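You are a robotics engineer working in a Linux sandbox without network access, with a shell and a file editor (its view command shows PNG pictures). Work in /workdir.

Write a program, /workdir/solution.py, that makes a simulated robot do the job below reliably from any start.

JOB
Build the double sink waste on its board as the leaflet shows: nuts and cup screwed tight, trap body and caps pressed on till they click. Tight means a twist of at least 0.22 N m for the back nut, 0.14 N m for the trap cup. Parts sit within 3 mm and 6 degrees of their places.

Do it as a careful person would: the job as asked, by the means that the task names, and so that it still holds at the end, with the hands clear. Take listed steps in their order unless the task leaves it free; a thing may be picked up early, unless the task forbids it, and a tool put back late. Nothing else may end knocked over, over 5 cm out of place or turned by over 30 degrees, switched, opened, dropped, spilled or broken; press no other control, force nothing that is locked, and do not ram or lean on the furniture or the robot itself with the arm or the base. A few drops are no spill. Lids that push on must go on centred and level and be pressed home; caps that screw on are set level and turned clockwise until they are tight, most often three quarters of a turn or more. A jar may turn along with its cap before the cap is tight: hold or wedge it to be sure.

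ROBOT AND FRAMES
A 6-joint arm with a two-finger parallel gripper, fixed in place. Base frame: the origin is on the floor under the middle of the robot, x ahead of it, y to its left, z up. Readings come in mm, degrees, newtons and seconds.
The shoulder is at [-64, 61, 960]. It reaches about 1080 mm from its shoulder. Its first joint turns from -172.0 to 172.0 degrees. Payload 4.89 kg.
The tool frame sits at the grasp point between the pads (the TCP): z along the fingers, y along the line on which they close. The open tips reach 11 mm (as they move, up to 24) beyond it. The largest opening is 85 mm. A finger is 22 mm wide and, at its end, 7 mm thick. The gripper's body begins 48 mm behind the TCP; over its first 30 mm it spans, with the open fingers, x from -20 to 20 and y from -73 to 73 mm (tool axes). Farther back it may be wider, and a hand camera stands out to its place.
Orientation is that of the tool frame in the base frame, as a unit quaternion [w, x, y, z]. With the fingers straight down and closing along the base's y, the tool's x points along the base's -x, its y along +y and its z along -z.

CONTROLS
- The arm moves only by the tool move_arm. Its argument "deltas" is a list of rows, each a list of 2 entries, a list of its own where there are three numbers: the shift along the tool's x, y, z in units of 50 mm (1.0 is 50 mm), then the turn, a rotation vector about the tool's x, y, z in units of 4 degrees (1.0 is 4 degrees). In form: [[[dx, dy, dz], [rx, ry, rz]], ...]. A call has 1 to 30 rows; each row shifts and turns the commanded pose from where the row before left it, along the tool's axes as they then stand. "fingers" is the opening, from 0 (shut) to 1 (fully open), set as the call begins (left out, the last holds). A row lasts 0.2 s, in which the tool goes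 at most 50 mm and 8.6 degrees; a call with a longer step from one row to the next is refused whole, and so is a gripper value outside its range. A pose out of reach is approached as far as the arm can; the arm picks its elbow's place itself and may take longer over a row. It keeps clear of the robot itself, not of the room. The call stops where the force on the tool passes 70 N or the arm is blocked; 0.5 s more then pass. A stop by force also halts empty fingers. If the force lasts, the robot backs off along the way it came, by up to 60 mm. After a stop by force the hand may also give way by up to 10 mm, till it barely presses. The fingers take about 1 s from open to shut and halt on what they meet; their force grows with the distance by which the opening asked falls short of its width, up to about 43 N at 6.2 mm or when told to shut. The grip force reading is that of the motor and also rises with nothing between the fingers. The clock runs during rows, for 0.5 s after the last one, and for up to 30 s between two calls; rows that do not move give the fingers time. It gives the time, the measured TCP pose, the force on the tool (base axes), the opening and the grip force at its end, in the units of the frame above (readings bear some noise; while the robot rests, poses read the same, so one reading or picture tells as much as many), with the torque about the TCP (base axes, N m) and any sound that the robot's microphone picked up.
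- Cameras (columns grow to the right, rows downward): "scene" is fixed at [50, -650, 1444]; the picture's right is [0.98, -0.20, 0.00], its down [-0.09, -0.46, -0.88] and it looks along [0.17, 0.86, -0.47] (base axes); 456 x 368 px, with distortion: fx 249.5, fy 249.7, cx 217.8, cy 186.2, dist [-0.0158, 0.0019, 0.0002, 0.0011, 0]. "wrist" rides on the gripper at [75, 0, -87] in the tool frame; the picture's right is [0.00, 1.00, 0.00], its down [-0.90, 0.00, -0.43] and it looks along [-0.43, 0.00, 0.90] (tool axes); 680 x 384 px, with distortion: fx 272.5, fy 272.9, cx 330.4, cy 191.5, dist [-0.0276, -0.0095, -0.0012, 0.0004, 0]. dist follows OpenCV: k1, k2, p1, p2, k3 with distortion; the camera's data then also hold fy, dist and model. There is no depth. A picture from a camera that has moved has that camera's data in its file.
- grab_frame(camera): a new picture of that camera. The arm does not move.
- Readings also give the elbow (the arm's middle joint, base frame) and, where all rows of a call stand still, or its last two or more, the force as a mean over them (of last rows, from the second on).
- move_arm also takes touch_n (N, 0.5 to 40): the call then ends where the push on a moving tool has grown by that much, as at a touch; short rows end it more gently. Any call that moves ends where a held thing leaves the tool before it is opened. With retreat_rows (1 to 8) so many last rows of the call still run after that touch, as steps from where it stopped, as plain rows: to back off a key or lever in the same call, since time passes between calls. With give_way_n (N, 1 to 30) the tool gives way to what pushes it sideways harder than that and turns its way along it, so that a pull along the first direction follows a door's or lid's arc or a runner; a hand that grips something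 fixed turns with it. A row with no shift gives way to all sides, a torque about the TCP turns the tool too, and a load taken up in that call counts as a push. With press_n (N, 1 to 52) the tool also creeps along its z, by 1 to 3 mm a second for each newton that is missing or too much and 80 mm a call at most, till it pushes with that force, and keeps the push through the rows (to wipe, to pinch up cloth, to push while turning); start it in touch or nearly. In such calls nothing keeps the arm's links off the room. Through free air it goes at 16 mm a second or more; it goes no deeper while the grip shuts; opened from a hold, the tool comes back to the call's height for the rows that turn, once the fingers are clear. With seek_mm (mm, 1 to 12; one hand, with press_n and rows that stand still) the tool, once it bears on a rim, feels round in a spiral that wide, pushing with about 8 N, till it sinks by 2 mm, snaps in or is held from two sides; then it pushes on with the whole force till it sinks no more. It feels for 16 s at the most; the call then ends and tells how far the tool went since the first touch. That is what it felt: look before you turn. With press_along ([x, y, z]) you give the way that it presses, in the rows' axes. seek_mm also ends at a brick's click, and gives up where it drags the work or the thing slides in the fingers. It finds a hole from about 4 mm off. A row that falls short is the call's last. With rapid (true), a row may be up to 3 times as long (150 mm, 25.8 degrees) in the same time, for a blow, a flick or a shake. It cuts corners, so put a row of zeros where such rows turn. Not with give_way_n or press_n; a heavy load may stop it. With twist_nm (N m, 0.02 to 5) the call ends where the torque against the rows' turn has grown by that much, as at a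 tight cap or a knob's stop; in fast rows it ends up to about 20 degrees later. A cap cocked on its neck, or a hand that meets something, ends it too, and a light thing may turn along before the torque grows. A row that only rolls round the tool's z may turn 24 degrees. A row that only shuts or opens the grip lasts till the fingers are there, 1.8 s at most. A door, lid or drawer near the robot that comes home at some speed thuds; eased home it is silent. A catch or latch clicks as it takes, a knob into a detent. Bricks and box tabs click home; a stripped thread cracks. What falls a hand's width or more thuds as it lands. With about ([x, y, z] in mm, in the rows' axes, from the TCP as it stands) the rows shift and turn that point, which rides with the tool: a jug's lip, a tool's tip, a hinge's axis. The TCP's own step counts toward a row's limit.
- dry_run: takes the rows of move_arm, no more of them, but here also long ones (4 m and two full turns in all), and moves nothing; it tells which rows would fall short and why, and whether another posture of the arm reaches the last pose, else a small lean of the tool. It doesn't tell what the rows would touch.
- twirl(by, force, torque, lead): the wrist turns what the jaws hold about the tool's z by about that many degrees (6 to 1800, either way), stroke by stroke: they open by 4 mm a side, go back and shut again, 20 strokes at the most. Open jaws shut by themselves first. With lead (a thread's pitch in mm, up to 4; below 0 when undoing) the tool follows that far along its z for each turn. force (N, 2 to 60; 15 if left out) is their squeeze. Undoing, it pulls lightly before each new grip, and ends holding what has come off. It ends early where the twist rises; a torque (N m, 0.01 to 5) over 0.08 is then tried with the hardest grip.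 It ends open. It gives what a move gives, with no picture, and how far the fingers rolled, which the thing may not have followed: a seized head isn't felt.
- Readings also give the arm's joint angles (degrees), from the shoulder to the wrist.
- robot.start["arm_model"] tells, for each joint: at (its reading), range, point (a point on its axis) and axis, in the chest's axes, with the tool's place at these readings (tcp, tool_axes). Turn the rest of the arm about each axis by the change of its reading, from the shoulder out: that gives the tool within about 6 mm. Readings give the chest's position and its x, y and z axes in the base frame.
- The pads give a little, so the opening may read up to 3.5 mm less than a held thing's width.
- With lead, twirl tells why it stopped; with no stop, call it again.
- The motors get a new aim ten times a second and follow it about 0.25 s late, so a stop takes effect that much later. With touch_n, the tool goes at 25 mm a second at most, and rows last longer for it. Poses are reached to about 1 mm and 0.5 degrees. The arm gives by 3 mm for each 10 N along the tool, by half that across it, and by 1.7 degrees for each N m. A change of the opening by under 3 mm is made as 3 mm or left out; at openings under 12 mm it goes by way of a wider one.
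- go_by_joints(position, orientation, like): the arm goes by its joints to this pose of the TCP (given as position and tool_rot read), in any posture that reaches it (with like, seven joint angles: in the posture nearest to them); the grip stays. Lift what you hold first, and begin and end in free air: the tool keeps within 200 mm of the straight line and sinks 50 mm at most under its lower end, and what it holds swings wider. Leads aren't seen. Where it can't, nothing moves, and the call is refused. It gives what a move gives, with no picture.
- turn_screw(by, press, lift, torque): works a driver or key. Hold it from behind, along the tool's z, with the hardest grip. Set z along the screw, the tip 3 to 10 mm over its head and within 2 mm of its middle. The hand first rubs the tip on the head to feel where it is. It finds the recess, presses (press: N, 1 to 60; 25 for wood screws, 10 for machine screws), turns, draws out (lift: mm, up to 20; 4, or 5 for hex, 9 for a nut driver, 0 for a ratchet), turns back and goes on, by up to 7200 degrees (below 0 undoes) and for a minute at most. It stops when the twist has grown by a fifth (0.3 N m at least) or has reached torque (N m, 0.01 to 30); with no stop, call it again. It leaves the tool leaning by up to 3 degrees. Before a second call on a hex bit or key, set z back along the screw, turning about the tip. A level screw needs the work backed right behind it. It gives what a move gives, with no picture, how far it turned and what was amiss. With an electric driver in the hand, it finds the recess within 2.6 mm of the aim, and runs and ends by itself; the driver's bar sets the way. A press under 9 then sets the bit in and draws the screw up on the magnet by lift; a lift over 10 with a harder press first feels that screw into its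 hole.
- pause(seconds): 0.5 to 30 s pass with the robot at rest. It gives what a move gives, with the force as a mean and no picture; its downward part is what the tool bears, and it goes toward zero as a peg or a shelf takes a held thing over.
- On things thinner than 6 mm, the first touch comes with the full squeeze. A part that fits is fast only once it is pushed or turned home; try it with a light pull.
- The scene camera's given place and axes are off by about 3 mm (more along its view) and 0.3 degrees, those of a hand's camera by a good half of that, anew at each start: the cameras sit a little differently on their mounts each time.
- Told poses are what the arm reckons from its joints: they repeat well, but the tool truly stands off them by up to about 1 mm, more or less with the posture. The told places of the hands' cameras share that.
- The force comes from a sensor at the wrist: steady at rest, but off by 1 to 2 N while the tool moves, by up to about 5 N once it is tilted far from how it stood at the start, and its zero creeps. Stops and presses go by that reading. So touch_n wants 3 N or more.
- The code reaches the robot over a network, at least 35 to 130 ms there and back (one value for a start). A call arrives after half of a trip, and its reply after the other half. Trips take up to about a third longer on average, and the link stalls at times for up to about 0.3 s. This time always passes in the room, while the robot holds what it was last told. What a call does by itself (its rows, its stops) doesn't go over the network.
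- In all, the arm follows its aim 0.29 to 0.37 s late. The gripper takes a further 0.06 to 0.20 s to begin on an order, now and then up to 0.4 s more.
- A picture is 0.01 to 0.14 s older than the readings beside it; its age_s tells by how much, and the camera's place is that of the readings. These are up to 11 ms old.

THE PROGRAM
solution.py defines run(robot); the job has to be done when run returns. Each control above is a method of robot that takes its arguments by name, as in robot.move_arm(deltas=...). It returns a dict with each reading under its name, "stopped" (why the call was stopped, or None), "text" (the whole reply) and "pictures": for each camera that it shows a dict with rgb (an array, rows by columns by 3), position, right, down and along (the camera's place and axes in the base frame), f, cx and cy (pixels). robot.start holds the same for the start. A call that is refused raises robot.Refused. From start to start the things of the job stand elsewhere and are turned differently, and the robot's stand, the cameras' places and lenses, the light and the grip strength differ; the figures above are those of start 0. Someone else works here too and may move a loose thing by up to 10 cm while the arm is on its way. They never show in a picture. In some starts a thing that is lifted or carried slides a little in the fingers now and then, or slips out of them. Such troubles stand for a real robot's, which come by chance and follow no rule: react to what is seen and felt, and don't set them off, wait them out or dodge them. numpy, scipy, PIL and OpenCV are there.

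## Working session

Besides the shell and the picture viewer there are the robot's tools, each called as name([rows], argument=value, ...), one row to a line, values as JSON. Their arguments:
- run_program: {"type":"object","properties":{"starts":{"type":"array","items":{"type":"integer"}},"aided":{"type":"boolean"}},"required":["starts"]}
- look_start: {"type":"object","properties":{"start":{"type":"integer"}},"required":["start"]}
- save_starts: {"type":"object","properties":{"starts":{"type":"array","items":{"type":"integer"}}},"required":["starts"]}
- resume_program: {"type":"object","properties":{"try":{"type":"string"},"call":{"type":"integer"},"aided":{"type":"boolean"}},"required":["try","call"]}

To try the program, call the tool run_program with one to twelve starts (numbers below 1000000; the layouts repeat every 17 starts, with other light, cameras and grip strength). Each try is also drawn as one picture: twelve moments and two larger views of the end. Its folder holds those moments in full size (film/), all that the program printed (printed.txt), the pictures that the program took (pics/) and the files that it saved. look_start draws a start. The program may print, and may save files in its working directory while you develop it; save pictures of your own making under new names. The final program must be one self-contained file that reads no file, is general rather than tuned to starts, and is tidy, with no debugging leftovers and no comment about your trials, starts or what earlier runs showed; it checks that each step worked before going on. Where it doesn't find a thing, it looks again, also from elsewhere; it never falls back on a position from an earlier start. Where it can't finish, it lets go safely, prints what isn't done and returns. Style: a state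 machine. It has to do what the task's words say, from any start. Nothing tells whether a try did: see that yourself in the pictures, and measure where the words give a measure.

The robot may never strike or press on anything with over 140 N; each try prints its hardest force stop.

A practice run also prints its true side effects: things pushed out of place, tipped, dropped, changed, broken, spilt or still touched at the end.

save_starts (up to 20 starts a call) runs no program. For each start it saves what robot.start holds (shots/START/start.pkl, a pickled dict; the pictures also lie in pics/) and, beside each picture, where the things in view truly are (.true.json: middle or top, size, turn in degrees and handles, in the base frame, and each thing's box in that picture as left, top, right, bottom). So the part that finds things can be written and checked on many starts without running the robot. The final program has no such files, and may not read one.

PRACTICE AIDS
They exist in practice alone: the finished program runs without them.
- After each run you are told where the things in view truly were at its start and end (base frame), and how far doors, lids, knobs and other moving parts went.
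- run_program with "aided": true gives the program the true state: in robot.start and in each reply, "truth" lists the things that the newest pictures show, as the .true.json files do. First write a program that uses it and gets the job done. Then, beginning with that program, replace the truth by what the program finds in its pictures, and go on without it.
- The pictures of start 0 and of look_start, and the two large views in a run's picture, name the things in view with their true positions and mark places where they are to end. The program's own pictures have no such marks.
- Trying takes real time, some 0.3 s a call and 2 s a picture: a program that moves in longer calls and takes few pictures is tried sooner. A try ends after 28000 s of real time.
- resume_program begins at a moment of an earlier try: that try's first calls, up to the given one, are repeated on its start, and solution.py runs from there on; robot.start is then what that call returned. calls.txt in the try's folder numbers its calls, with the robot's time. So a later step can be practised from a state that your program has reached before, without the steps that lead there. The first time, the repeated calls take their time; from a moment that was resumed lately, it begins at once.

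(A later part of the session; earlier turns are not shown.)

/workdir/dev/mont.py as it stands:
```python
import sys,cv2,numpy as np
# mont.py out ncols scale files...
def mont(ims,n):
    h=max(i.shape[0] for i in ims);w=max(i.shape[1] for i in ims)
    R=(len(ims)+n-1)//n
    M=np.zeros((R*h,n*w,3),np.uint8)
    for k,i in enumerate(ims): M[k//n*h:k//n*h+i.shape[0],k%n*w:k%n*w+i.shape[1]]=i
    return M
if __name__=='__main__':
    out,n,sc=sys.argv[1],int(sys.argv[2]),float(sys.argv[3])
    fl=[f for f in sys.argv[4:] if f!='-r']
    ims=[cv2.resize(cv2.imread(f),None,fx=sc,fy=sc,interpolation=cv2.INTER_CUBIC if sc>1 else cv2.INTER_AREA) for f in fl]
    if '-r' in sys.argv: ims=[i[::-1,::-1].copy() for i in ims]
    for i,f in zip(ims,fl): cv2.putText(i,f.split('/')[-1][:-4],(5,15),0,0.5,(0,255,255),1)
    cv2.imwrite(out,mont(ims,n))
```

```bash
cd /workdir && cut -c1-260 runs/005_start2/printed.txt; python3 dev/mont.py dev/m.png 3 0.8 -r $(ls runs/005_start2/pics/*wrist.png | sed -n '2,3p;5,8p')
```

```text
go [480  60 800] | t 2.4 p [480.5, 59.8, 800.6] F [0.4, 0.2, 0.4] M [-0.02, 0.06, -0.01] gap 58.3 0.0 stop None {}
[0.23 0.11]
still {} | t 3.8 p [480.4, 59.9, 800.6] F [0.4, 0.0, 0.5] M [0.01, 0.05, -0.01] gap 58.3 0.1 stop None {'mean force': [0.25, 0.0, 0.37]}
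[0.11 0.  ]
still {} | t 5.2 p [480.4, 59.9, 800.6] F [0.1, 0.0, 0.1] M [0.01, 0.03, 0.0] gap 58.3 0.2 stop None {'mean force': [0.23, -0.04, 0.37]}
[0.11 0.  ]
pause | t 6.9 p [480.4, 59.9, 800.6] F [0.0, -0.2, 0.3] M [0.04, 0.01, -0.01] gap 58.3 0.0 stop None {'mean force': [0.22, -0.01, 0.37]}
go [480  60 800] | t 7.9 p [479.3, 60.2, 799.6] F [0.3, 0.1, 0.2] M [-0.01, 0.05, 0.0] gap 58.3 0.0 stop None {}
[0.23 0.  ] -0.0
go [480  60 800] | t 8.9 p [480.5, 60.1, 799.7] F [0.1, 0.2, 0.0] M [-0.02, 0.03, 0.0] gap 58.3 0.0 stop None {}
[-0.34  0.  ] -0.0
go [480  60 800] | t 9.9 p [480.2, 59.9, 800.5] F [0.3, -0.1, 0.0] M [0.01, 0.05, -0.02] gap 58.3 0.0 stop None {}
[0.23 0.  ] -0.0
go [480  60 800] | t 11.0 p [479.6, 60.1, 799.9] F [0.5, -0.4, 0.0] M [0.04, 0.08, 0.0] gap 58.3 0.2 stop None {}
[-0.46  0.  ] -0.0
go [480.1  60.1 799.9] | t 12.0 p [480.8, 60.0, 800.2] F [-0.1, -0.2, 0.1] M [0.02, -0.01, 0.0] gap 58.3 0.1 stop None {}
[0.11 0.  ] -0.0
go [481.3  60.  800.2] | t 13.0 p [480.7, 60.0, 800.1] F [0.1, -0.3, 0.1] M [0.03, 0.01, 0.0] gap 58.3 0.1 stop None {}
[0.11 0.  ] -0.0
go [481.2  60.  800.1] | t 14.0 p [480.7, 60.0, 800.1] F [0.2, -0.1, 0.2] M [0.01, 0.03, 0.01] gap 58.3 0.2 stop None {}
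[0.11 0.  ] -0.0
go [480  60 752] | t 16.0 p [479.9, 60.1, 752.3] F [0.1, -0.1, 0.1] M [0.01, 0.04, 0.01] gap 85.2 0.1 stop None {'mean force': [0.35, -0.12, -0.13]}
go [480  60 725] | t 19.3 p [480.3, 60.0, 731.3] F [0.3, -0.1, 0.7] M [0.01, 0.02, 0.02] gap 85.2 0.2 stop stopped in row 13: the force on the tool changed by as much as was asked; the commanded pose now lies on the row's line, as far along as the tool got {'s
still {} | t 20.8 p [480.3, 60.1, 731.4] F [0.2, -0.1, 0.1] M [0.01, 0.03, 0.01] gap 85.2 0.0 stop None {'mean force': [0.17, -0.15, 0.32]}
go [480  60 752] | t 22.6 p [480.0, 60.3, 751.6] F [0.3, -0.3, -0.5] M [0.03, 0.06, -0.02] gap 70.3 0.1 stop None {'mean force': [0.12, -0.12, -0.11]}
go [480  60 725] | t 25.3 p [480.5, 60.2, 736.7] F [0.0, 0.0, 1.0] M [-0.01, 0.02, 0.0] gap 70.3 0.0 stop stopped in row 10: the force on the tool changed by as much as was asked; the commanded pose now lies on the row's line, as far along as the tool got {'st
still {} | t 26.7 p [480.4, 60.3, 736.7] F [-0.2, 0.2, 0.4] M [-0.04, -0.01, 0.0] gap 70.3 0.0 stop None {'mean force': [0.01, -0.07, 0.47]}
go [480  60 752] | t 28.5 p [480.2, 60.1, 752.1] F [0.1, -0.3, 0.0] M [0.04, 0.02, -0.02] gap 58.3 0.0 stop None {'mean force': [0.04, -0.3, -0.11]}
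go [480  60 725] | t 30.9 p [480.2, 60.2, 739.9] F [-0.3, 0.7, 1.0] M [-0.09, -0.03, 0.0] gap 58.3 0.1 stop stopped in row 9: the force on the tool changed by as much as was asked; the commanded pose now lies on the row's line, as far along as the tool got {'s
still {} | t 32.3 p [480.2, 60.2, 740.0] F [-0.2, 0.3, 0.6] M [-0.05, 0.0, -0.01] gap 58.3 0.0 stop None {'mean force': [-0.08, 0.37, 0.52]}
go [480  60 752] | t 34.1 p [479.2, 59.5, 751.8] F [0.1, -0.1, 0.0] M [0.01, 0.03, -0.01] gap 40.4 0.1 stop None {'mean force': [0.15, -0.11, 0.01]}
go [480  60 725] | t 36.2 p [480.2, 59.3, 743.0] F [0.2, -0.2, 1.0] M [0.02, 0.07, 0.03] gap 40.4 0.0 stop stopped in row 7: the force on the tool changed by as much as was asked; the commanded pose now lies on the row's line, as far along as the tool got {'st
still {} | t 37.6 p [480.2, 59.3, 743.0] F [0.1, -0.5, 0.4] M [0.06, 0.03, 0.03] gap 40.4 0.1 stop None {'mean force': [0.35, -0.31, 0.33]}
go [480  60 752] | t 39.4 p [479.4, 60.5, 751.9] F [0.3, 0.0, -0.5] M [0.0, 0.04, -0.02] gap 27.1 0.0 stop None {'mean force': [0.04, 0.0, -0.43]}
go [480  60 725] | t 41.4 p [479.3, 60.3, 744.1] F [0.1, -0.2, 1.0] M [0.03, 0.03, 0.0] gap 27.1 0.0 stop stopped in row 6: the force on the tool changed by as much as was asked; the commanded pose now lies on the row's line, as far along as the tool got {'sto
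still {} | t 42.8 p [479.3, 60.3, 744.1] F [0.3, -0.2, 0.3] M [0.03, 0.04, 0.0] gap 27.1 0.0 stop None {'mean force': [0.37, -0.23, 0.38]}
go [480  60 800] | t 44.7 p [480.3, 60.2, 800.4] F [0.2, -0.1, -0.3] M [0.02, 0.05, -0.03] gap 85.2 0.1 stop None {}
go [553 -62 800] | t 46.5 p [553.0, -62.3, 799.5] F [0.2, 0.1, -0.2] M [-0.02, 0.05, -0.01] gap 70.3 0.1 stop None {}
go [553 -62 742] | t 48.1 p [552.6, -62.7, 742.4] F [0.0, -0.1, 0.2] M [0.02, 0.01, 0.02] gap 70.3 0.1 stop None {}
go [553 -62 742] | t 49.1 p [553.5, -61.3, 741.5] F [0.2, -0.3, 0.2] M [0.04, 0.04, -0.01] gap 70.3 0.2 stop None {}
still {'fingers': 0.7294117647058823} | t 51.5 p [553.4, -61.3, 741.5] F [0.0, -0.1, -0.1] M [0.03, 0.0, -0.01] gap 62.4 0.1 stop None {'mean force': [0.24, -0.17, -0.14]}
still {'fingers': 0.6941176470588235} | t 53.5 p [553.4, -61.3, 741.4] F [0.2, -0.3, 0.0] M [0.05, 0.04, -0.01] gap 59.2 0.0 stop None {'mean force': [0.16, -0.18, -0.01]}
still {'fingers': 0.6588235294117647} | t 55.5 p [553.5, -61.3, 741.5] F [0.0, -0.3, -0.4] M [0.05, 0.0, -0.01] gap 56.4 0.0 stop None {'mean force': [0.1, -0.13, -0.02]}
still {'fingers': 0.6235294117647059} | t 57.4 p [553.4, -61.3, 741.4] F [0.0, 0.0, -0.1] M [0.01, -0.01, 0.0] gap 53.2 0.0 stop None {'mean force': [0.11, -0.17, -0.07]}
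still {'fingers': 0.5882352941176471} | t 59.4 p [553.5, -61.4, 741.6] F [0.2, -0.2, 0.4] M [0.03, 0.02, -0.01] gap 50.4 0.1 stop None {'mean force': [0.16, -0.22, 0.2]}
go [553 -62 800] | t 61.0 p [552.9, -61.8, 800.1] F [0.7, 0.4, -0.3] M [-0.06, 0.12, -0.02] gap 50.4 0.1 stop None {}
```

View /workdir/dev/m.png

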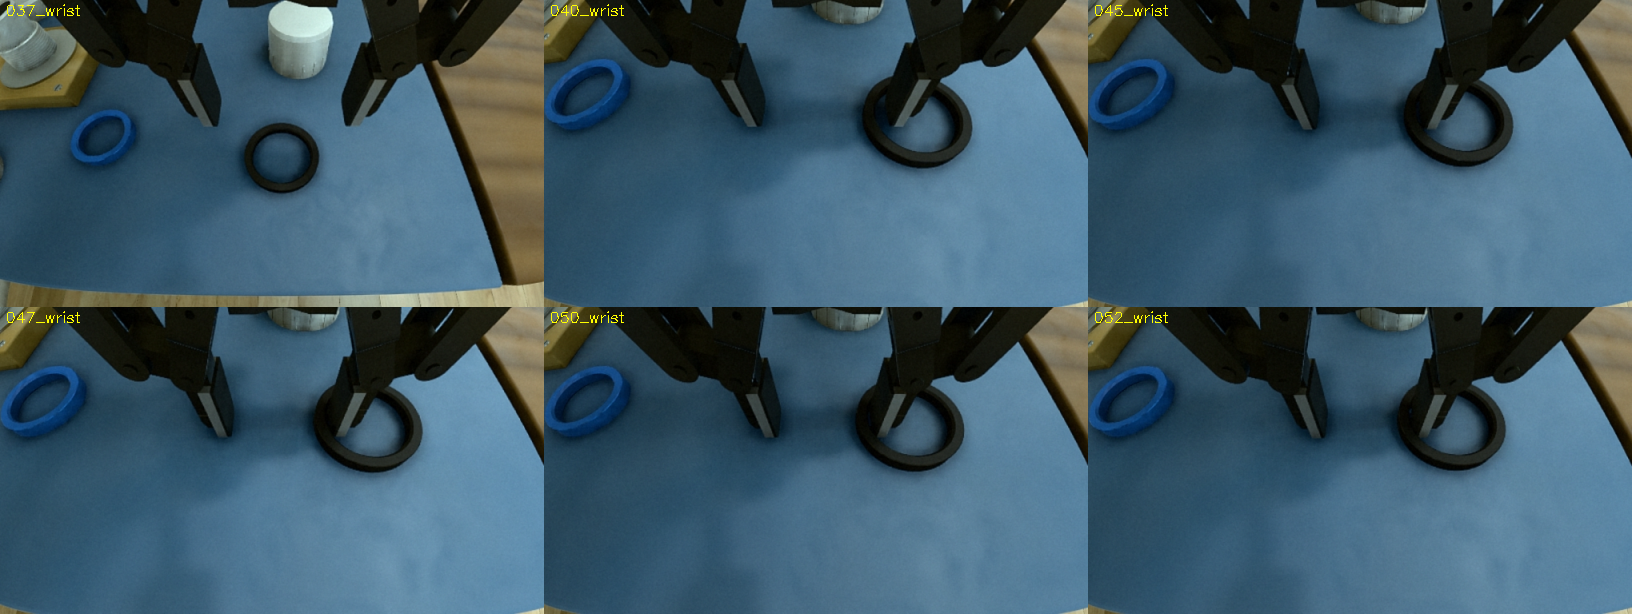

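```bash
cd /workdir && cat > dev/lib0.py <<'E'
import numpy as np, cv2, pickle, time
from scipy.spatial.transform import Rotation as Rot
def qR(q): return Rot.from_quat([q[1],q[2],q[3],q[0]]).as_matrix()
DOWN=np.array([[-1.,0,0],[0,1,0],[0,0,-1]])
def Rz(a): return Rot.from_euler('z',a,degrees=True).as_matrix()
def Ry(a): return Rot.from_euler('y',a,degrees=True).as_matrix()
def Rx(a): return Rot.from_euler('x',a,degrees=True).as_matrix()
Z=[[0,0,0],[0,0,0]]
def tip(w): return np.sqrt(57.15**2-(w/2-5)**2)-31.9
class Arm:
    def __init__(s,robot):
        s.r=robot; s.take(robot.start); s.log=[]; s.cp=s.p.copy(); s.cR=s.R.copy()
    def take(s,o):
        s.o=o; s.p=np.array(o['position'],float); s.R=qR(o['tool_rot']); return o
    def sync(s): s.cp=s.p.copy(); s.cR=s.R.copy()
    def rows(s,p,R,step=45,ang=8,n=None):
        rv=Rot.from_matrix(s.cR.T@R).as_rotvec(degrees=True)
        d=np.array(p,float)-s.cp
        n=n or int(max(1,np.ceil(np.linalg.norm(d)/step),np.ceil(np.linalg.norm(rv)/ang)))
        out=[];Rc=s.cR.copy();dR=Rot.from_rotvec(rv/n,degrees=True).as_matrix()
        for i in range(n):
            out.append([list(map(float,Rc.T@d/n/50)),list(map(float,rv/n/4))]); Rc=Rc@dR
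        return out
    def go(s,p,R=None,step=45,ang=8,still=0,quiet=False,**kw):
        R=s.cR if R is None else R; p=np.array(p,float)
        rows=s.rows(p,R,step,ang)+[Z]*still
        while rows:
            o=s.take(s.r.move_arm(deltas=rows[:30],**kw)); rows=rows[30:]
            if o['stopped']: break
        if o['stopped']:
            d=p-s.cp; t=np.clip((s.p-s.cp)@d/max(d@d,1e-9),0,1)
            if np.allclose(R,s.cR): s.cp=s.cp+t*d
            else: s.sync()
        else: s.cp=p; s.cR=R.copy()
        if not quiet: s.say('go',np.round(p,1))
        return o
    def still(s,n=3,**kw):
        s.take(s.r.move_arm(deltas=[Z]*n,**kw)); s.say('still',{k:(round(v,2) if isinstance(v,float) else v) for k,v in kw.items()})
        if 'press_n' in kw: s.cp[2]=s.p[2]
    def say(s,*a):
        o=s.o
        ex={k:v for k,v in o.items() if k not in('time_s','position','force','moment','finger_gap','finger_force','stopped','text','pictures','tool_rot','joint angles','elbow','chest position','chest axes','truth','arm_model',"joints allow a turn about the tool's z of") and not k.startswith('stopped in')}
        print(*a,'| t',o['time_s'],'p',o['position'],'e',np.round(s.p-s.cp,1),np.round(Rot.from_matrix(s.R@s.cR.T).as_rotvec(degrees=True),1),'F',o['force'],'M',o['moment'],'g',o['finger_gap'],o['finger_force'],str(o['stopped'] or '')[:70],ex or '')
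    def pic(s,cam='wrist'):
        o=s.r.grab_frame(camera=cam); P=o['pictures'][cam]; s.truth=o.get('truth')
        s.log.append(dict(P,p=s.p.copy(),R=s.R.copy(),truth=o.get('truth'),gap=s.o['finger_gap']))
        return P
    def find(s,name,near):
        T=s.truth['things'] if isinstance(s.truth,dict) else s.truth
        c=[t for t in T if t['name']==name]
        return min(c,key=lambda t:np.linalg.norm(np.array(t['centre'][:2])-near[:2]))
    def save(s,name='pics.pkl'): pickle.dump(s.log,open(name,'wb'))
CAM=np.array([75.,0,-87]); 
def camgo(a,c,R,**kw): return a.go(np.array(c)-R@CAM,R,**kw)
np.set_printoptions(suppress=True)
def reach(a,name,near,w,z,R=DOWN,hover=790):
    c=np.array(near[:2],float)
    for k in range(3):
        a.go([*c,hover],R,fingers=w/85)
        a.go([*c,z],R,step=10,touch_n=5); a.pic()
        t=a.find(name,c); n=np.array(t['centre'][:2])
        if np.linalg.norm(n-c)<3: return n
        a.go([*c,hover],R); c=n
E
cat dev/lib0.py > solution.py; cat >> solution.py <<'E'
def run(robot):
    a=Arm(robot)
    a.go([480,60,850],DOWN)
    for d in ([.3,0,0],[.3,0,0],[.3,0,0],[-.5,0,0],[-.5,0,0],[0,.5,0],[0,.5,0],[0,-.5,0],[0,0,-.5],[0,0,-.5],[0,0,-10],[0,0,-10],[10,0,0],[-10,0,0],[0,10,0],[0,-10,0]):
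        a.go(a.cp+d)
    c=reach(a,'gasket',[553,-62],70,741.7)
    for w in (59,56,53,50):
        a.still(4,fingers=w/85); a.pic()
    a.go([*c,800],DOWN,step=20); a.pic()
    a.go([*c,835],DOWN); a.go([659.8,188.8,835]); a.pic()
    a.go([659.8,188.8,762],step=4,touch_n=4); a.pic()
    a.still(4,fingers=66/85); a.pic()
    a.go([659.8,188.8,850]); a.pic()
    a.save()
E
```

```text
(no output)
```

run_program(starts=[2], aided=true)

```text
start 2: the program ran to its end; ended at 45 s after 39 calls; force stops 0; side effects: none; picture: runs/006_start2/film.png
truly, at the start (base frame, mm): twin pipe middle [769.0, 387.0, 766.0], turned -85.0 degrees; gasket middle [553.0, 630.0, 724.0], turned -88.0 degrees; seal ring middle [569.0, 547.0, 724.0], turned -173.0 degrees; gasket middle [553.0, -62.0, 724.0], turned -94.0 degrees; seal ring middle [572.0, 93.0, 724.0], turned -67.0 degrees; dip tube middle [786.0, -50.0, 743.0], turned 33.0 degrees; back nut middle [512.0, 464.0, 727.0], turned 163.0 degrees; blanking cap middle [560.0, 312.0, 729.0], turned 20.0 degrees; back nut middle [531.0, 211.0, 727.0], turned -86.0 degrees; blanking cap middle [533.0, 385.0, 729.0], turned -99.0 degrees; trap body middle [754.0, 635.0, 754.0], turned -121.0 degrees; trap cup middle [669.0, -79.0, 744.0], turned -149.0 degrees; leaflet middle [924.0, 213.0, 853.0], turned -89.0 degrees
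truly, at the end (base frame, mm): twin pipe middle [769.0, 387.0, 766.0], turned -85.0 degrees; gasket middle [553.0, 630.0, 724.0], turned -88.0 degrees; seal ring middle [569.0, 547.0, 724.0], turned -173.0 degrees; gasket middle [553.0, -59.0, 724.0], turned -91.0 degrees; seal ring middle [572.0, 93.0, 724.0], turned -67.0 degrees; dip tube middle [786.0, -50.0, 743.0], turned 33.0 degrees; back nut middle [512.0, 464.0, 727.0], turned 163.0 degrees; blanking cap middle [560.0, 312.0, 729.0], turned 20.0 degrees; back nut middle [531.0, 211.0, 727.0], turned -86.0 degrees; blanking cap middle [533.0, 385.0, 729.0], turned -99.0 degrees; trap body middle [754.0, 635.0, 754.0], turned -121.0 degrees; trap cup middle [669.0, -79.0, 744.0], turned -149.0 degrees; leaflet middle [924.0, 213.0, 853.0], turned -89.0 degrees
-0.1  0.4] [ 0.  -0.1  0. ] F [-0.3, 0.0, 0.1] M [0.0, -0.03, 0.0] g 85.2 0.0  
go [479.9  60.5 829. ] | t 16.4 p [479.7, 60.9, 829.3] e [-0.2  0.4  0.3] [ 0.  -0.2  0. ] F [0.3, 0.0, 0.3] M [0.01, 0.05, -0.02] g 85.2 0.0  
go [479.9  70.5 829. ] | t 17.4 p [479.9, 70.4, 829.4] e [-0.  -0.1  0.4] [-0.1 -0.1  0. ] F [0.1, -0.6, 0.2] M [0.09, 0.01, -0.01] g 85.2 0.0  
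go [479.9  60.5 829. ] | t 18.4 p [479.8, 60.9, 829.3] e [-0.1  0.4  0.3] [ 0.  -0.1  0. ] F [0.3, 0.2, -0.2] M [-0.04, 0.06, -0.01] g 85.2 0.1  
go [553. -62. 790.] | t 20.0 p [552.5, -61.9, 789.8] e [-0.5  0.1 -0.2] [ 0.1  0.  -0.1] F [-0.1, 0.3, -0.3] M [-0.08, -0.01, -0.01] g 70.3 0.1  
go [553.  -62.  741.7] | t 22.8 p [553.3, -61.9, 741.5] e [ 0.3  0.1 -0.2] [ 0.  -0.1  0. ] F [0.4, 0.0, 0.2] M [-0.01, 0.07, -0.01] g 70.3 0.0  
still {'fingers': 0.69} | t 25.0 p [553.3, -61.9, 741.5] e [ 0.3  0.1 -0.2] [ 0.  -0.1  0. ] F [0.4, -0.2, 0.0] M [0.03, 0.06, 0.0] g 59.2 0.1  {'mean force': [0.25, -0.16, 0.12]}
still {'fingers': 0.66} | t 26.8 p [553.3, -61.9, 741.5] e [ 0.3  0.1 -0.2] [ 0.  -0.1  0. ] F [0.3, -0.3, -0.1] M [0.05, 0.04, 0.0] g 56.9 1.2  {'mean force': [0.15, -0.2, 0.26]}
still {'fingers': 0.62} | t 28.9 p [553.3, -61.9, 741.5] e [ 0.3  0.1 -0.2] [ 0.  -0.1  0. ] F [-0.2, 0.0, 0.2] M [0.01, -0.01, 0.0] g 52.8 1.0  {'mean force': [0.16, -0.11, 0.29]}
still {'fingers': 0.59} | t 30.9 p [553.3, -61.9, 741.6] e [ 0.3  0.1 -0.1] [ 0.  -0.1  0. ] F [0.4, 0.0, -0.1] M [0.0, 0.08, 0.0] g 50.9 0.8  {'mean force': [0.17, -0.12, 0.26]}
go [553. -62. 800.] | t 32.5 p [552.9, -61.7, 799.5] e [-0.1  0.3 -0.5] [ 0.  -0.1  0. ] F [0.6, -0.5, -0.5] M [0.06, 0.09, -0.02] g 50.4 0.5  
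go [553. -62. 835.] | t 33.7 p [553.0, -61.8, 834.3] e [ 0.   0.2 -0.7] [ 0.  -0.1 -0.1] F [0.1, 0.4, -0.4] M [-0.06, 0.02, -0.03] g 49.9 0.1  
go [659.8 188.8 835. ] | t 36.0 p [659.8, 189.2, 834.6] e [ 0.   0.4 -0.4] [ 0.  -0.1  0. ] F [0.3, -0.5, -0.1] M [0.07, 0.05, 0.01] g 49.9 0.1  
go [659.8 188.8 762. ] | t 41.1 p [660.3, 188.8, 763.9] e [0.5 0.  0. ] [ 0.  -0.1  0. ] F [0.8, -0.1, 0.1] M [0.02, 0.1, 0.0] g 49.9 0.0 stopped in row 19: the force on the tool changed by as much as was ask 
still {'fingers': 0.78} | t 43.2 p [660.3, 188.7, 763.9] e [ 0.5 -0.1  0. ] [ 0.  -0.1  0. ] F [0.3, 0.0, -0.1] M [-0.01, 0.05, 0.0] g 66.0 0.1  {'mean force': [0.39, -0.03, -0.12]}
go [659.8 188.8 850. ] | t 44.6 p [660.3, 188.9, 849.6] e [ 0.5  0.1 -0.4] [ 0.  -0.2  0. ] F [0.2, -0.4, -0.3] M [0.05, 0.04, -0.02] g 66.0 0.1
```

```bash
cd /workdir && cut -c1-200 runs/006_start2/printed.txt | head -28 | sed 's/F \[.*\] M \[[^]]*\]//'; python3 dev/mont.py dev/m.png 3 0.8 -r $(ls runs/006_start2/pics/*wrist.png | tail -9)
```

```text
go [480.  60. 850.] | t 2.2 p [479.8, 60.2, 849.8] e [-0.2  0.2 -0.2] [ 0.1 -0.1  0. ]  g 85.2 0.0  
go [480.3  60.  850. ] | t 3.2 p [480.6, 60.5, 850.2] e [0.3 0.5 0.2] [ 0.  -0.1  0. ]  g 85.2 0.1  
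go [480.6  60.  850. ] | t 4.2 p [480.6, 60.5, 850.1] e [0.  0.5 0.1] [ 0.  -0.1  0. ]  g 85.2 0.2  
go [480.9  60.  850. ] | t 5.2 p [480.7, 60.5, 850.2] e [-0.2  0.5  0.2] [ 0.  -0.1  0. ]  g 85.2 0.1  
go [480.4  60.  850. ] | t 6.2 p [480.6, 60.5, 850.1] e [0.2 0.5 0.1] [ 0.  -0.1  0. ]  g 85.2 0.1  
go [479.9  60.  850. ] | t 7.3 p [479.6, 60.4, 849.8] e [-0.3  0.4 -0.2] [ 0.  -0.1  0. ]  g 85.2 0.1  
go [479.9  60.5 850. ] | t 8.3 p [479.6, 60.4, 849.8] e [-0.3 -0.1 -0.2] [ 0.  -0.1  0. ]  g 85.2 0.1  
go [479.9  61.  850. ] | t 9.3 p [480.0, 61.4, 849.8] e [ 0.1  0.4 -0.2] [ 0.  -0.1  0. ]  g 85.2 0.1  
go [479.9  60.5 850. ] | t 10.3 p [479.7, 60.6, 850.1] e [-0.2  0.1  0.1] [ 0.  -0.1  0. ]  g 85.2 0.0  
go [479.9  60.5 849.5] | t 11.3 p [479.7, 60.6, 850.1] e [-0.2  0.1  0.6] [ 0.  -0.1  0. ]  g 85.2 0.0  
go [479.9  60.5 849. ] | t 12.3 p [479.6, 60.5, 848.8] e [-0.3  0.  -0.2] [ 0.  -0.1  0. ]  g 85.2 0.1  
go [479.9  60.5 839. ] | t 13.3 p [479.8, 60.7, 839.4] e [-0.1  0.2  0.4] [ 0.  -0.1  0. ]  g 85.2 0.0  
go [479.9  60.5 829. ] | t 14.4 p [479.8, 60.6, 829.5] e [-0.1  0.1  0.5] [ 0.  -0.1  0. ]  g 85.2 0.0  
go [489.9  60.5 829. ] | t 15.4 p [489.8, 60.4, 829.4] e [-0.1 -0.1  0.4] [ 0.  -0.1  0. ]  g 85.2 0.0  
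go [479.9  60.5 829. ] | t 16.4 p [479.7, 60.9, 829.3] e [-0.2  0.4  0.3] [ 0.  -0.2  0. ]  g 85.2 0.0  
go [479.9  70.5 829. ] | t 17.4 p [479.9, 70.4, 829.4] e [-0.  -0.1  0.4] [-0.1 -0.1  0. ]  g 85.2 0.0  
go [479.9  60.5 829. ] | t 18.4 p [479.8, 60.9, 829.3] e [-0.1  0.4  0.3] [ 0.  -0.1  0. ]  g 85.2 0.1  
go [553. -62. 790.] | t 20.0 p [552.5, -61.9, 789.8] e [-0.5  0.1 -0.2] [ 0.1  0.  -0.1]  g 70.3 0.1  
go [553.  -62.  741.7] | t 22.8 p [553.3, -61.9, 741.5] e [ 0.3  0.1 -0.2] [ 0.  -0.1  0. ]  g 70.3 0.0  
still {'fingers': 0.69} | t 25.0 p [553.3, -61.9, 741.5] e [ 0.3  0.1 -0.2] [ 0.  -0.1  0. ]  g 59.2 0.1  {'mean force': [0.25, -0.16, 0.12]}
still {'fingers': 0.66} | t 26.8 p [553.3, -61.9, 741.5] e [ 0.3  0.1 -0.2] [ 0.  -0.1  0. ]  g 56.9 1.2  {'mean force': [0.15, -0.2, 0.26]}
still {'fingers': 0.62} | t 28.9 p [553.3, -61.9, 741.5] e [ 0.3  0.1 -0.2] [ 0.  -0.1  0. ]  g 52.8 1.0  {'mean force': [0.16, -0.11, 0.29]}
still {'fingers': 0.59} | t 30.9 p [553.3, -61.9, 741.6] e [ 0.3  0.1 -0.1] [ 0.  -0.1  0. ]  g 50.9 0.8  {'mean force': [0.17, -0.12, 0.26]}
go [553. -62. 800.] | t 32.5 p [552.9, -61.7, 799.5] e [-0.1  0.3 -0.5] [ 0.  -0.1  0. ]  g 50.4 0.5  
go [553. -62. 835.] | t 33.7 p [553.0, -61.8, 834.3] e [ 0.   0.2 -0.7] [ 0.  -0.1 -0.1]  g 49.9 0.1  
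go [659.8 188.8 835. ] | t 36.0 p [659.8, 189.2, 834.6] e [ 0.   0.4 -0.4] [ 0.  -0.1  0. ]  g 49.9 0.1  
go [659.8 188.8 762. ] | t 41.1 p [660.3, 188.8, 763.9] e [0.5 0.  0. ] [ 0.  -0.1  0. ]  g 49.9 0.0 stopped in row 19: the force on the tool changed by as much as
still {'fingers': 0.78} | t 43.2 p [660.3, 188.7, 763.9] e [ 0.5 -0.1  0. ] [ 0.  -0.1  0. ]  g 66.0 0.1  {'mean force': [0.39, -0.03, -0.12]}
```

View /workdir/dev/m.png

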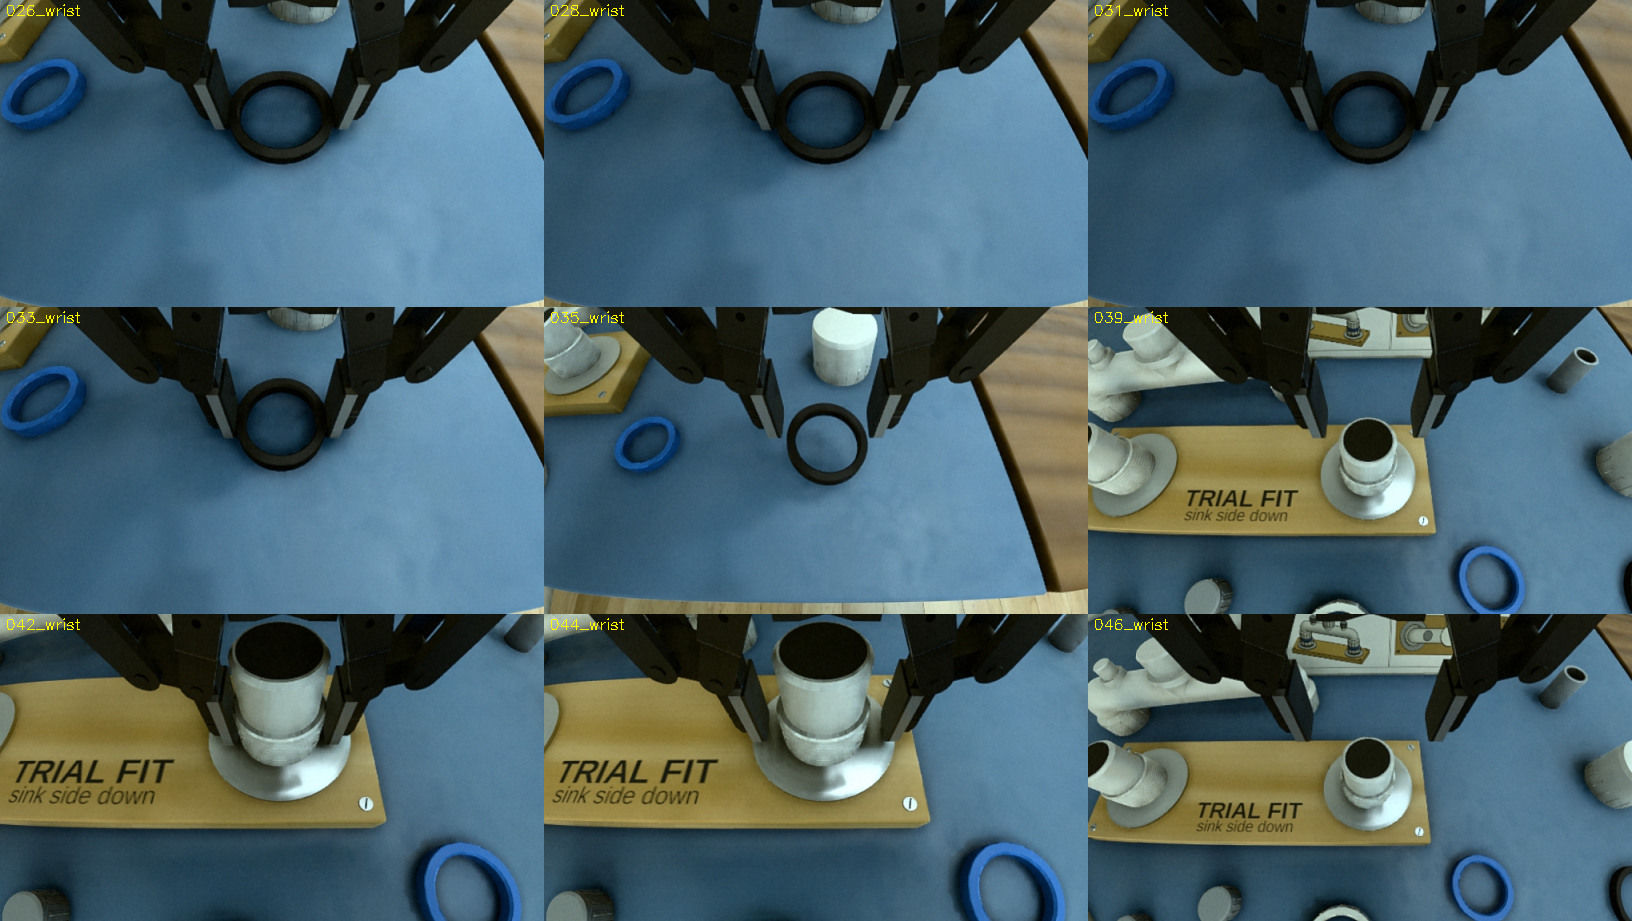

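```bash
cd /workdir && cat >> dev/lib0.py <<'E'
def tell(a,name,c):
    a.pic(); t=a.find(name,np.array(c)); print('   TRUE',name,t['centre'],t['size'],'tilt',t['tilt'],'yaw',t['yaw'],t['foot_top_z']); return t
E
cat dev/lib0.py > solution.py; cat >> solution.py <<'E'
def run(robot):
    a=Arm(robot)
    _p=print
    c=np.array([553,-62.])
    for w in (54,50,44,36,28):
        c=reach(a,'gasket',c,70,721+tip(w),hover=765)
        a.still(4,fingers=w/85)
        z=a.cp[2]
        a.go([*c,z+20],step=10); tell(a,'gasket',c)
        a.go([*(c+[-40,0]),z+20],step=40,quiet=True); a.go([*c,z+20],step=40,still=8); tell(a,'gasket',c)
        a.go([*c,z+1],step=10,quiet=True); a.still(3,fingers=70/85); c=np.array(tell(a,'gasket',c)['centre'][:2])
    a.go([*c,770]); 
    a.go([*(c+[0,26]),770],fingers=20/85);  a.go([*(c+[0,26]),746.5],step=10,touch_n=5)
    a.still(4,fingers=0.0); tell(a,'gasket',c)
    a.go(a.cp+[0,0,20],step=10,still=5); tell(a,'gasket',c)
    a.save()
E
```

```text
(no output)
```

run_program(starts=[2], aided=true)

```text
start 2: the program ran to its end; ended at 81 s after 67 calls; force stops 0; side effects: waste gasket2 is still touched; picture: runs/007_start2/film.png
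truly, at the start (base frame, mm): twin pipe middle [769.0, 387.0, 766.0], turned -85.0 degrees; gasket middle [553.0, 630.0, 724.0], turned -88.0 degrees; seal ring middle [569.0, 547.0, 724.0], turned -173.0 degrees; gasket middle [553.0, -62.0, 724.0], turned -94.0 degrees; seal ring middle [572.0, 93.0, 724.0], turned -67.0 degrees; dip tube middle [786.0, -50.0, 743.0], turned 33.0 degrees; back nut middle [512.0, 464.0, 727.0], turned 163.0 degrees; blanking cap middle [560.0, 312.0, 729.0], turned 20.0 degrees; back nut middle [531.0, 211.0, 727.0], turned -86.0 degrees; blanking cap middle [533.0, 385.0, 729.0], turned -99.0 degrees; trap body middle [754.0, 635.0, 754.0], turned -121.0 degrees; trap cup middle [669.0, -79.0, 744.0], turned -149.0 degrees; leaflet middle [924.0, 213.0, 853.0], turned -89.0 degrees
truly, at the end (base frame, mm): twin pipe middle [769.0, 387.0, 766.0], turned -85.0 degrees; gasket middle [551.0, -53.0, 743.0], turned -90.0 degrees; seal ring middle [572.0, 93.0, 724.0], turned -67.0 degrees; dip tube middle [786.0, -50.0, 743.0], turned 33.0 degrees; back nut middle [512.0, 464.0, 727.0], turned 163.0 degrees; back nut middle [531.0, 211.0, 727.0], turned -86.0 degrees; trap cup middle [669.0, -79.0, 744.0], turned -149.0 degrees; leaflet middle [924.0, 213.0, 853.0], turned -89.0 degrees
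0, 58.0, 8.0] tilt 0 yaw -90.0 [739.0, 747.0]
still {'fingers': 0.82} | t 57.5 p [551.8, -56.9, 746.1] e [-0.2  1.1  0.3] [ 0.  -0.1  0. ] F [0.1, 0.1, -0.3] M [-0.02, 0.03, 0.0] g 70.3 0.1  {'mean force': [0.12, 0.07, -0.23]}
   TRUE gasket [552.0, -56.0, 724.0] [58.0, 58.0, 8.0] tilt 0 yaw -90.0 [720.0, 728.0]
go [552. -56. 765.] | t 58.7 p [551.9, -55.3, 765.1] e [-0.1  0.7  0.1] [-0.1 -0.1  0. ] F [0.3, 0.3, -0.4] M [-0.06, 0.06, -0.01] g 70.3 0.0  
go [552.  -56.  745.5] | t 60.3 p [552.0, -55.3, 745.7] e [0.  0.7 0.2] [ 0.  -0.1  0. ] F [0.1, 0.0, 0.4] M [0.0, 0.02, 0.02] g 70.3 0.0  
still {'fingers': 0.33} | t 62.6 p [552.0, -54.8, 747.7] e [0.  1.2 2.2] [-0.1 -0.1  0. ] F [-0.8, 1.0, 5.7] M [-0.07, 0.03, -0.01] g 31.2 11.7  {'mean force': [-0.87, 0.44, 5.06]}
go [552.  -56.  765.5] | t 63.9 p [551.4, -55.5, 765.3] e [-0.6  0.5 -0.2] [0. 0. 0.] F [0.3, 0.3, -0.4] M [-0.04, 0.06, -0.03] g 30.8 11.6  
   TRUE gasket [551.0, -55.0, 742.0] [58.0, 58.0, 8.0] tilt 1 yaw -90.0 [737.0, 746.0]
go [552.  -56.  765.5] | t 67.7 p [552.0, -55.5, 765.4] e [ 0.   0.5 -0.1] [0. 0. 0.] F [0.1, 0.1, -0.1] M [-0.05, 0.03, -0.01] g 30.8 11.5  {'mean force': [0.29, 0.07, -0.3]}
   TRUE gasket [552.0, -55.0, 742.0] [58.0, 58.0, 8.0] tilt 1 yaw -90.0 [737.0, 746.0]
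still {'fingers': 0.82} | t 71.3 p [552.0, -55.7, 746.7] e [0.  0.3 0.2] [-0.1  0.   0. ] F [0.3, 0.2, 0.0] M [-0.02, 0.05, 0.01] g 70.3 0.0  {'mean force': [0.34, 0.26, 0.52]}
   TRUE gasket [552.0, -55.0, 724.0] [58.0, 58.0, 8.0] tilt 0 yaw -90.0 [720.0, 728.0]
go [552. -55. 770.] | t 72.5 p [552.3, -54.4, 770.8] e [0.3 0.6 0.8] [-0.1 -0.1  0. ] F [0.4, -0.1, -0.4] M [0.0, 0.07, -0.03] g 70.3 0.0  
go [552. -29. 770.] | t 74.2 p [551.8, -28.4, 770.6] e [-0.2  0.6  0.6] [-0.1  0.   0. ] F [0.1, 0.0, 0.1] M [-0.01, 0.01, -0.02] g 19.6 0.1  
go [552.  -29.  746.5] | t 75.9 p [551.6, -28.4, 747.1] e [-0.4  0.6  0.6] [-0.1  0.   0. ] F [0.4, -0.3, 0.0] M [0.04, 0.06, 0.01] g 19.6 0.1  
still {'fingers': 0.0} | t 77.9 p [551.6, -28.5, 747.2] e [-0.4  0.5  0.7] [-0.1  0.   0. ] F [0.2, -0.2, 0.4] M [-0.04, 0.05, 0.01] g 7.9 37.5  {'mean force': [0.33, -0.38, 0.59]}
   TRUE gasket [551.0, -53.0, 724.0] [58.0, 58.0, 8.0] tilt 0 yaw -90.0 [720.0, 728.0]
go [552.  -29.  766.5] | t 80.3 p [551.9, -28.4, 766.6] e [-0.1  0.6  0.1] [-0.1  0.   0. ] F [0.5, 0.4, -0.4] M [-0.05, 0.08, -0.03] g 7.9 37.6  {'mean force': [0.24, 0.18, -0.28]}
   TRUE gasket [551.0, -53.0, 743.0] [58.0, 58.0, 8.0] tilt 0 yaw -90.0 [739.0, 747.0]
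```

```bash
cd /workdir && cut -c1-200 runs/007_start2/printed.txt | sed 's/ e \[.*\] M \[[^]]*\]//; s/{.mean.*//'; python3 dev/mont.py dev/m.png 3 0.8 -r $(ls runs/007_start2/pics/*wrist.png | tail -20 | sed -n '1p;5p;9p;13p;17p;20p')
```

```text
go [553. -62. 765.] | t 2.6 p [552.9, -61.6, 765.2] g 70.3 0.0  
go [553.  -62.  741.8] | t 4.3 p [553.0, -61.6, 742.3] g 70.3 0.1  
still {'fingers': 0.64} | t 6.7 p [553.0, -61.6, 742.4] g 54.8 1.5  
go [553.  -62.  761.8] | t 7.9 p [552.9, -61.9, 761.9] g 54.4 0.1  
   TRUE gasket [552.0, -61.0, 724.0] [58.0, 58.0, 8.0] tilt 0 yaw -93.0 [720.0, 728.0]
go [553.  -62.  761.8] | t 11.7 p [552.7, -61.4, 762.1] g 54.4 0.1  
   TRUE gasket [552.0, -61.0, 724.0] [58.0, 58.0, 8.0] tilt 0 yaw -93.0 [720.0, 728.0]
still {'fingers': 0.82} | t 15.8 p [552.6, -61.3, 748.7] g 70.3 0.1  
   TRUE gasket [553.0, -61.0, 724.0] [58.0, 58.0, 8.0] tilt 0 yaw -93.0 [720.0, 728.0]
go [553. -61. 765.] | t 17.0 p [552.7, -60.4, 765.3] g 70.3 0.1  
go [553.  -61.  742.6] | t 18.7 p [552.7, -60.4, 742.8] g 70.3 0.0  
still {'fingers': 0.59} | t 20.9 p [552.7, -60.4, 742.8] g 51.1 0.9  
go [553.  -61.  762.6] | t 22.1 p [552.9, -60.3, 762.3] g 50.4 0.1  
   TRUE gasket [552.0, -60.0, 724.0] [58.0, 58.0, 8.0] tilt 0 yaw -91.0 [720.0, 728.0]
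go [553.  -61.  762.6] | t 25.9 p [553.3, -60.4, 762.6] g 50.4 0.1  
   TRUE gasket [552.0, -60.0, 724.0] [58.0, 58.0, 8.0] tilt 0 yaw -91.0 [720.0, 728.0]
still {'fingers': 0.82} | t 29.9 p [552.5, -60.5, 749.4] g 70.3 0.0  
   TRUE gasket [552.0, -60.0, 724.0] [58.0, 58.0, 8.0] tilt 0 yaw -91.0 [720.0, 728.0]
go [552. -60. 765.] | t 31.1 p [551.8, -59.4, 764.9] g 70.3 0.0  
go [552.  -60.  743.7] | t 32.8 p [551.9, -59.5, 744.1] g 70.3 0.0  
still {'fingers': 0.52} | t 35.0 p [551.9, -59.4, 744.6] g 45.1 2.3  
go [552.  -60.  763.7] | t 36.2 p [551.7, -59.4, 763.6] g 44.9 1.4  
   TRUE gasket [552.0, -57.0, 729.0] [58.0, 58.0, 8.0] tilt 7 yaw -90.0 [721.0, 736.0]
go [552.  -60.  763.7] | t 40.0 p [551.7, -59.6, 763.8] g 44.4 0.0  
   TRUE gasket [552.0, -58.0, 724.0] [58.0, 58.0, 8.0] tilt 0 yaw -90.0 [720.0, 728.0]
still {'fingers': 0.82} | t 44.0 p [552.1, -59.6, 750.3] g 70.3 0.1  
   TRUE gasket [552.0, -58.0, 724.0] [58.0, 58.0, 8.0] tilt 0 yaw -90.0 [720.0, 728.0]
go [552. -58. 765.] | t 45.2 p [552.1, -57.4, 764.9] g 70.3 0.0  
go [552.  -58.  744.8] | t 46.9 p [552.3, -57.3, 745.1] g 70.3 0.1  
still {'fingers': 0.42} | t 49.2 p [552.0, -57.4, 746.1] g 37.6 3.7  
go [552.  -58.  764.8] | t 50.5 p [551.7, -57.3, 764.9] g 37.6 3.7  
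   TRUE gasket [552.0, -57.0, 743.0] [58.0, 58.0, 8.0] tilt 0 yaw -90.0 [739.0, 747.0]
go [552.  -58.  764.8] | t 54.2 p [551.9, -57.0, 764.9] g 37.6 3.8  
   TRUE gasket [552.0, -56.0, 743.0] [58.0, 58.0, 8.0] tilt 0 yaw -90.0 [739.0, 747.0]
still {'fingers': 0.82} | t 57.5 p [551.8, -56.9, 746.1] g 70.3 0.1  
   TRUE gasket [552.0, -56.0, 724.0] [58.0, 58.0, 8.0] tilt 0 yaw -90.0 [720.0, 728.0]
go [552. -56. 765.] | t 58.7 p [551.9, -55.3, 765.1] g 70.3 0.0  
go [552.  -56.  745.5] | t 60.3 p [552.0, -55.3, 745.7] g 70.3 0.0  
still {'fingers': 0.33} | t 62.6 p [552.0, -54.8, 747.7] g 31.2 11.7  
go [552.  -56.  765.5] | t 63.9 p [551.4, -55.5, 765.3] g 30.8 11.6  
   TRUE gasket [551.0, -55.0, 742.0] [58.0, 58.0, 8.0] tilt 1 yaw -90.0 [737.0, 746.0]
go [552.  -56.  765.5] | t 67.7 p [552.0, -55.5, 765.4] g 30.8 11.5  
   TRUE gasket [552.0, -55.0, 742.0] [58.0, 58.0, 8.0] tilt 1 yaw -90.0 [737.0, 746.0]
still {'fingers': 0.82} | t 71.3 p [552.0, -55.7, 746.7] g 70.3 0.0  
   TRUE gasket [552.0, -55.0, 724.0] [58.0, 58.0, 8.0] tilt 0 yaw -90.0 [720.0, 728.0]
go [552. -55. 770.] | t 72.5 p [552.3, -54.4, 770.8] g 70.3 0.0  
go [552. -29. 770.] | t 74.2 p [551.8, -28.4, 770.6] g 19.6 0.1  
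go [552.  -29.  746.5] | t 75.9 p [551.6, -28.4, 747.1] g 19.6 0.1  
still {'fingers': 0.0} | t 77.9 p [551.6, -28.5, 747.2] g 7.9 37.5  
   TRUE gasket [551.0, -53.0, 724.0] [58.0, 58.0, 8.0] tilt 0 yaw -90.0 [720.0, 728.0]
go [552.  -29.  766.5] | t 80.3 p [551.9, -28.4, 766.6] g 7.9 37.6  
   TRUE gasket [551.0, -53.0, 743.0] [58.0, 58.0, 8.0] tilt 0 yaw -90.0 [739.0, 747.0]
```

View /workdir/dev/m.png

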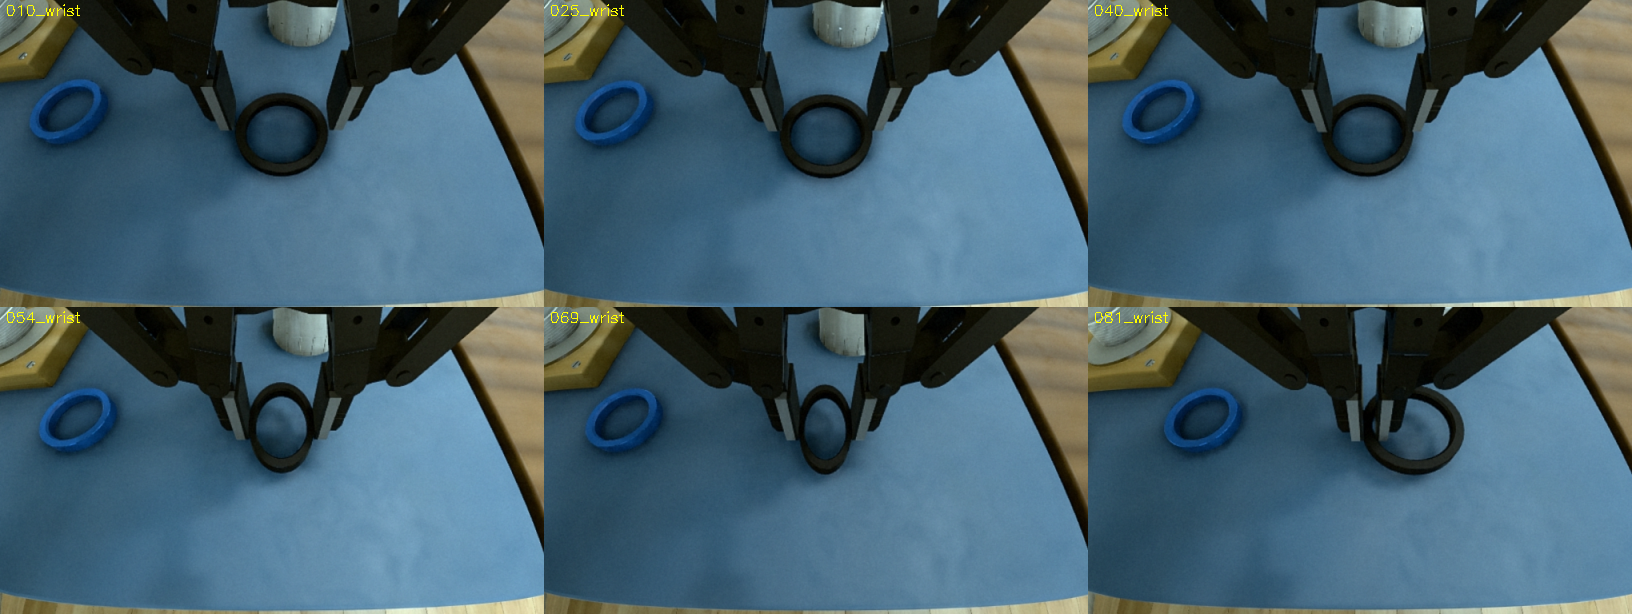

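```bash
cd /workdir && python3 - <<'E'
import json,numpy as np
for s in range(17):
    T={}
    for c in ('scene','wrist'):
        for t in json.load(open(f'shots/{s}/pics/000_{c}.true.json'))['things']: T[(t['name'],tuple(t['centre']))]=t
    print(s,[(k[0],int(np.hypot(k[1][0]-60,k[1][1]))) for k in T if np.hypot(k[1][0]-60,k[1][1])>860])
E
cat >> dev/lib0.py <<'E'
def ring(a,name,c,W,ro,push):
    c=np.array(c,float); off=np.array([0,ro-3.5])
    a.go([*(c+off),780],DOWN,fingers=20/85,quiet=True); a.go([*(c+off),748],step=10,touch_n=5,quiet=True); tell(a,name,c)
    a.still(2,fingers=0.0); g=a.o['finger_gap']; off=np.array([0,ro-g/2])
    a.go([*(c+off),835],quiet=True); a.go([*(W+off),835]); tell(a,name,W)
    a.go([*(W+off),822],step=2,touch_n=4); tell(a,name,W)
    a.still(2,fingers=16/85); tell(a,name,W)
    a.go([*(W+off),840],quiet=True); a.go([*W,840],fingers=push/85,quiet=True); 
    a.go([*W,760],step=4,touch_n=4); tell(a,name,W)
    a.go([*W,840],quiet=True)
def nut(a,c,W):
    c=reach(a,'back nut',c,72,722+tip(56),hover=800)
    a.still(4,fingers=0.); tell(a,'back nut',c)
    a.go([*c,835],quiet=True); a.go([*W,835]); tell(a,'back nut',W)
    a.go([*W,765],step=3,touch_n=5); tell(a,'back nut',W)
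WA=np.array([659.8,188.8]); WB=np.array([659.4,409.0])
E
cat dev/lib0.py > solution.py; cat >> solution.py <<'E'
def run(robot):
    a=Arm(robot)
    ring(a,'gasket',[553,-62],WA,29,49)
    a.go([553,630,840])
    ring(a,'gasket',[553,630],WB,29,49)
    a.go([531,211,840])
    nut(a,[531,211],WA)
    for k in range(5):
        a.go(a.cp,Rz(-30)@a.cR,ang=7.5,press_n=5,twist_nm=0.3); a.cp[2]=a.p[2]; tell(a,'back nut',WA)
    a.save()
E
cat > dev/show.sh <<'E'
#!/bin/bash
r=$(ls -d runs/* | tail -1); cut -c1-${2:-250} $r/printed.txt | sed 's/ e \[[^]]*\] \[[^]]*\]//; s/{.mean force[^}]*\]}//' | tail -${1:-60}
E
chmod +x dev/show.sh
```

```text
0 [('back nut', 897), ('trap body', 937)]
1 [('gasket', 911), ('trap body', 997)]
2 [('trap body', 940), ('leaflet', 889)]
3 [('seal ring', 867), ('trap body', 926)]
4 [('back nut', 866), ('trap body', 887)]
5 [('trap body', 900)]
6 [('back nut', 960), ('trap body', 864)]
7 [('twin pipe', 905), ('seal ring', 934), ('back nut', 867), ('trap body', 1015)]
8 [('back nut', 864), ('trap body', 931)]
9 []
10 [('twin pipe', 871), ('gasket', 1021), ('back nut', 925), ('trap body', 1054)]
11 [('gasket', 872), ('back nut', 860), ('trap body', 1050)]
12 [('twin pipe', 908), ('seal ring', 1006), ('back nut', 1017), ('trap body', 971)]
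13 [('back nut', 929)]
14 [('trap body', 915)]
15 [('trap body', 945)]
16 [('seal ring', 885), ('back nut', 997)]
```

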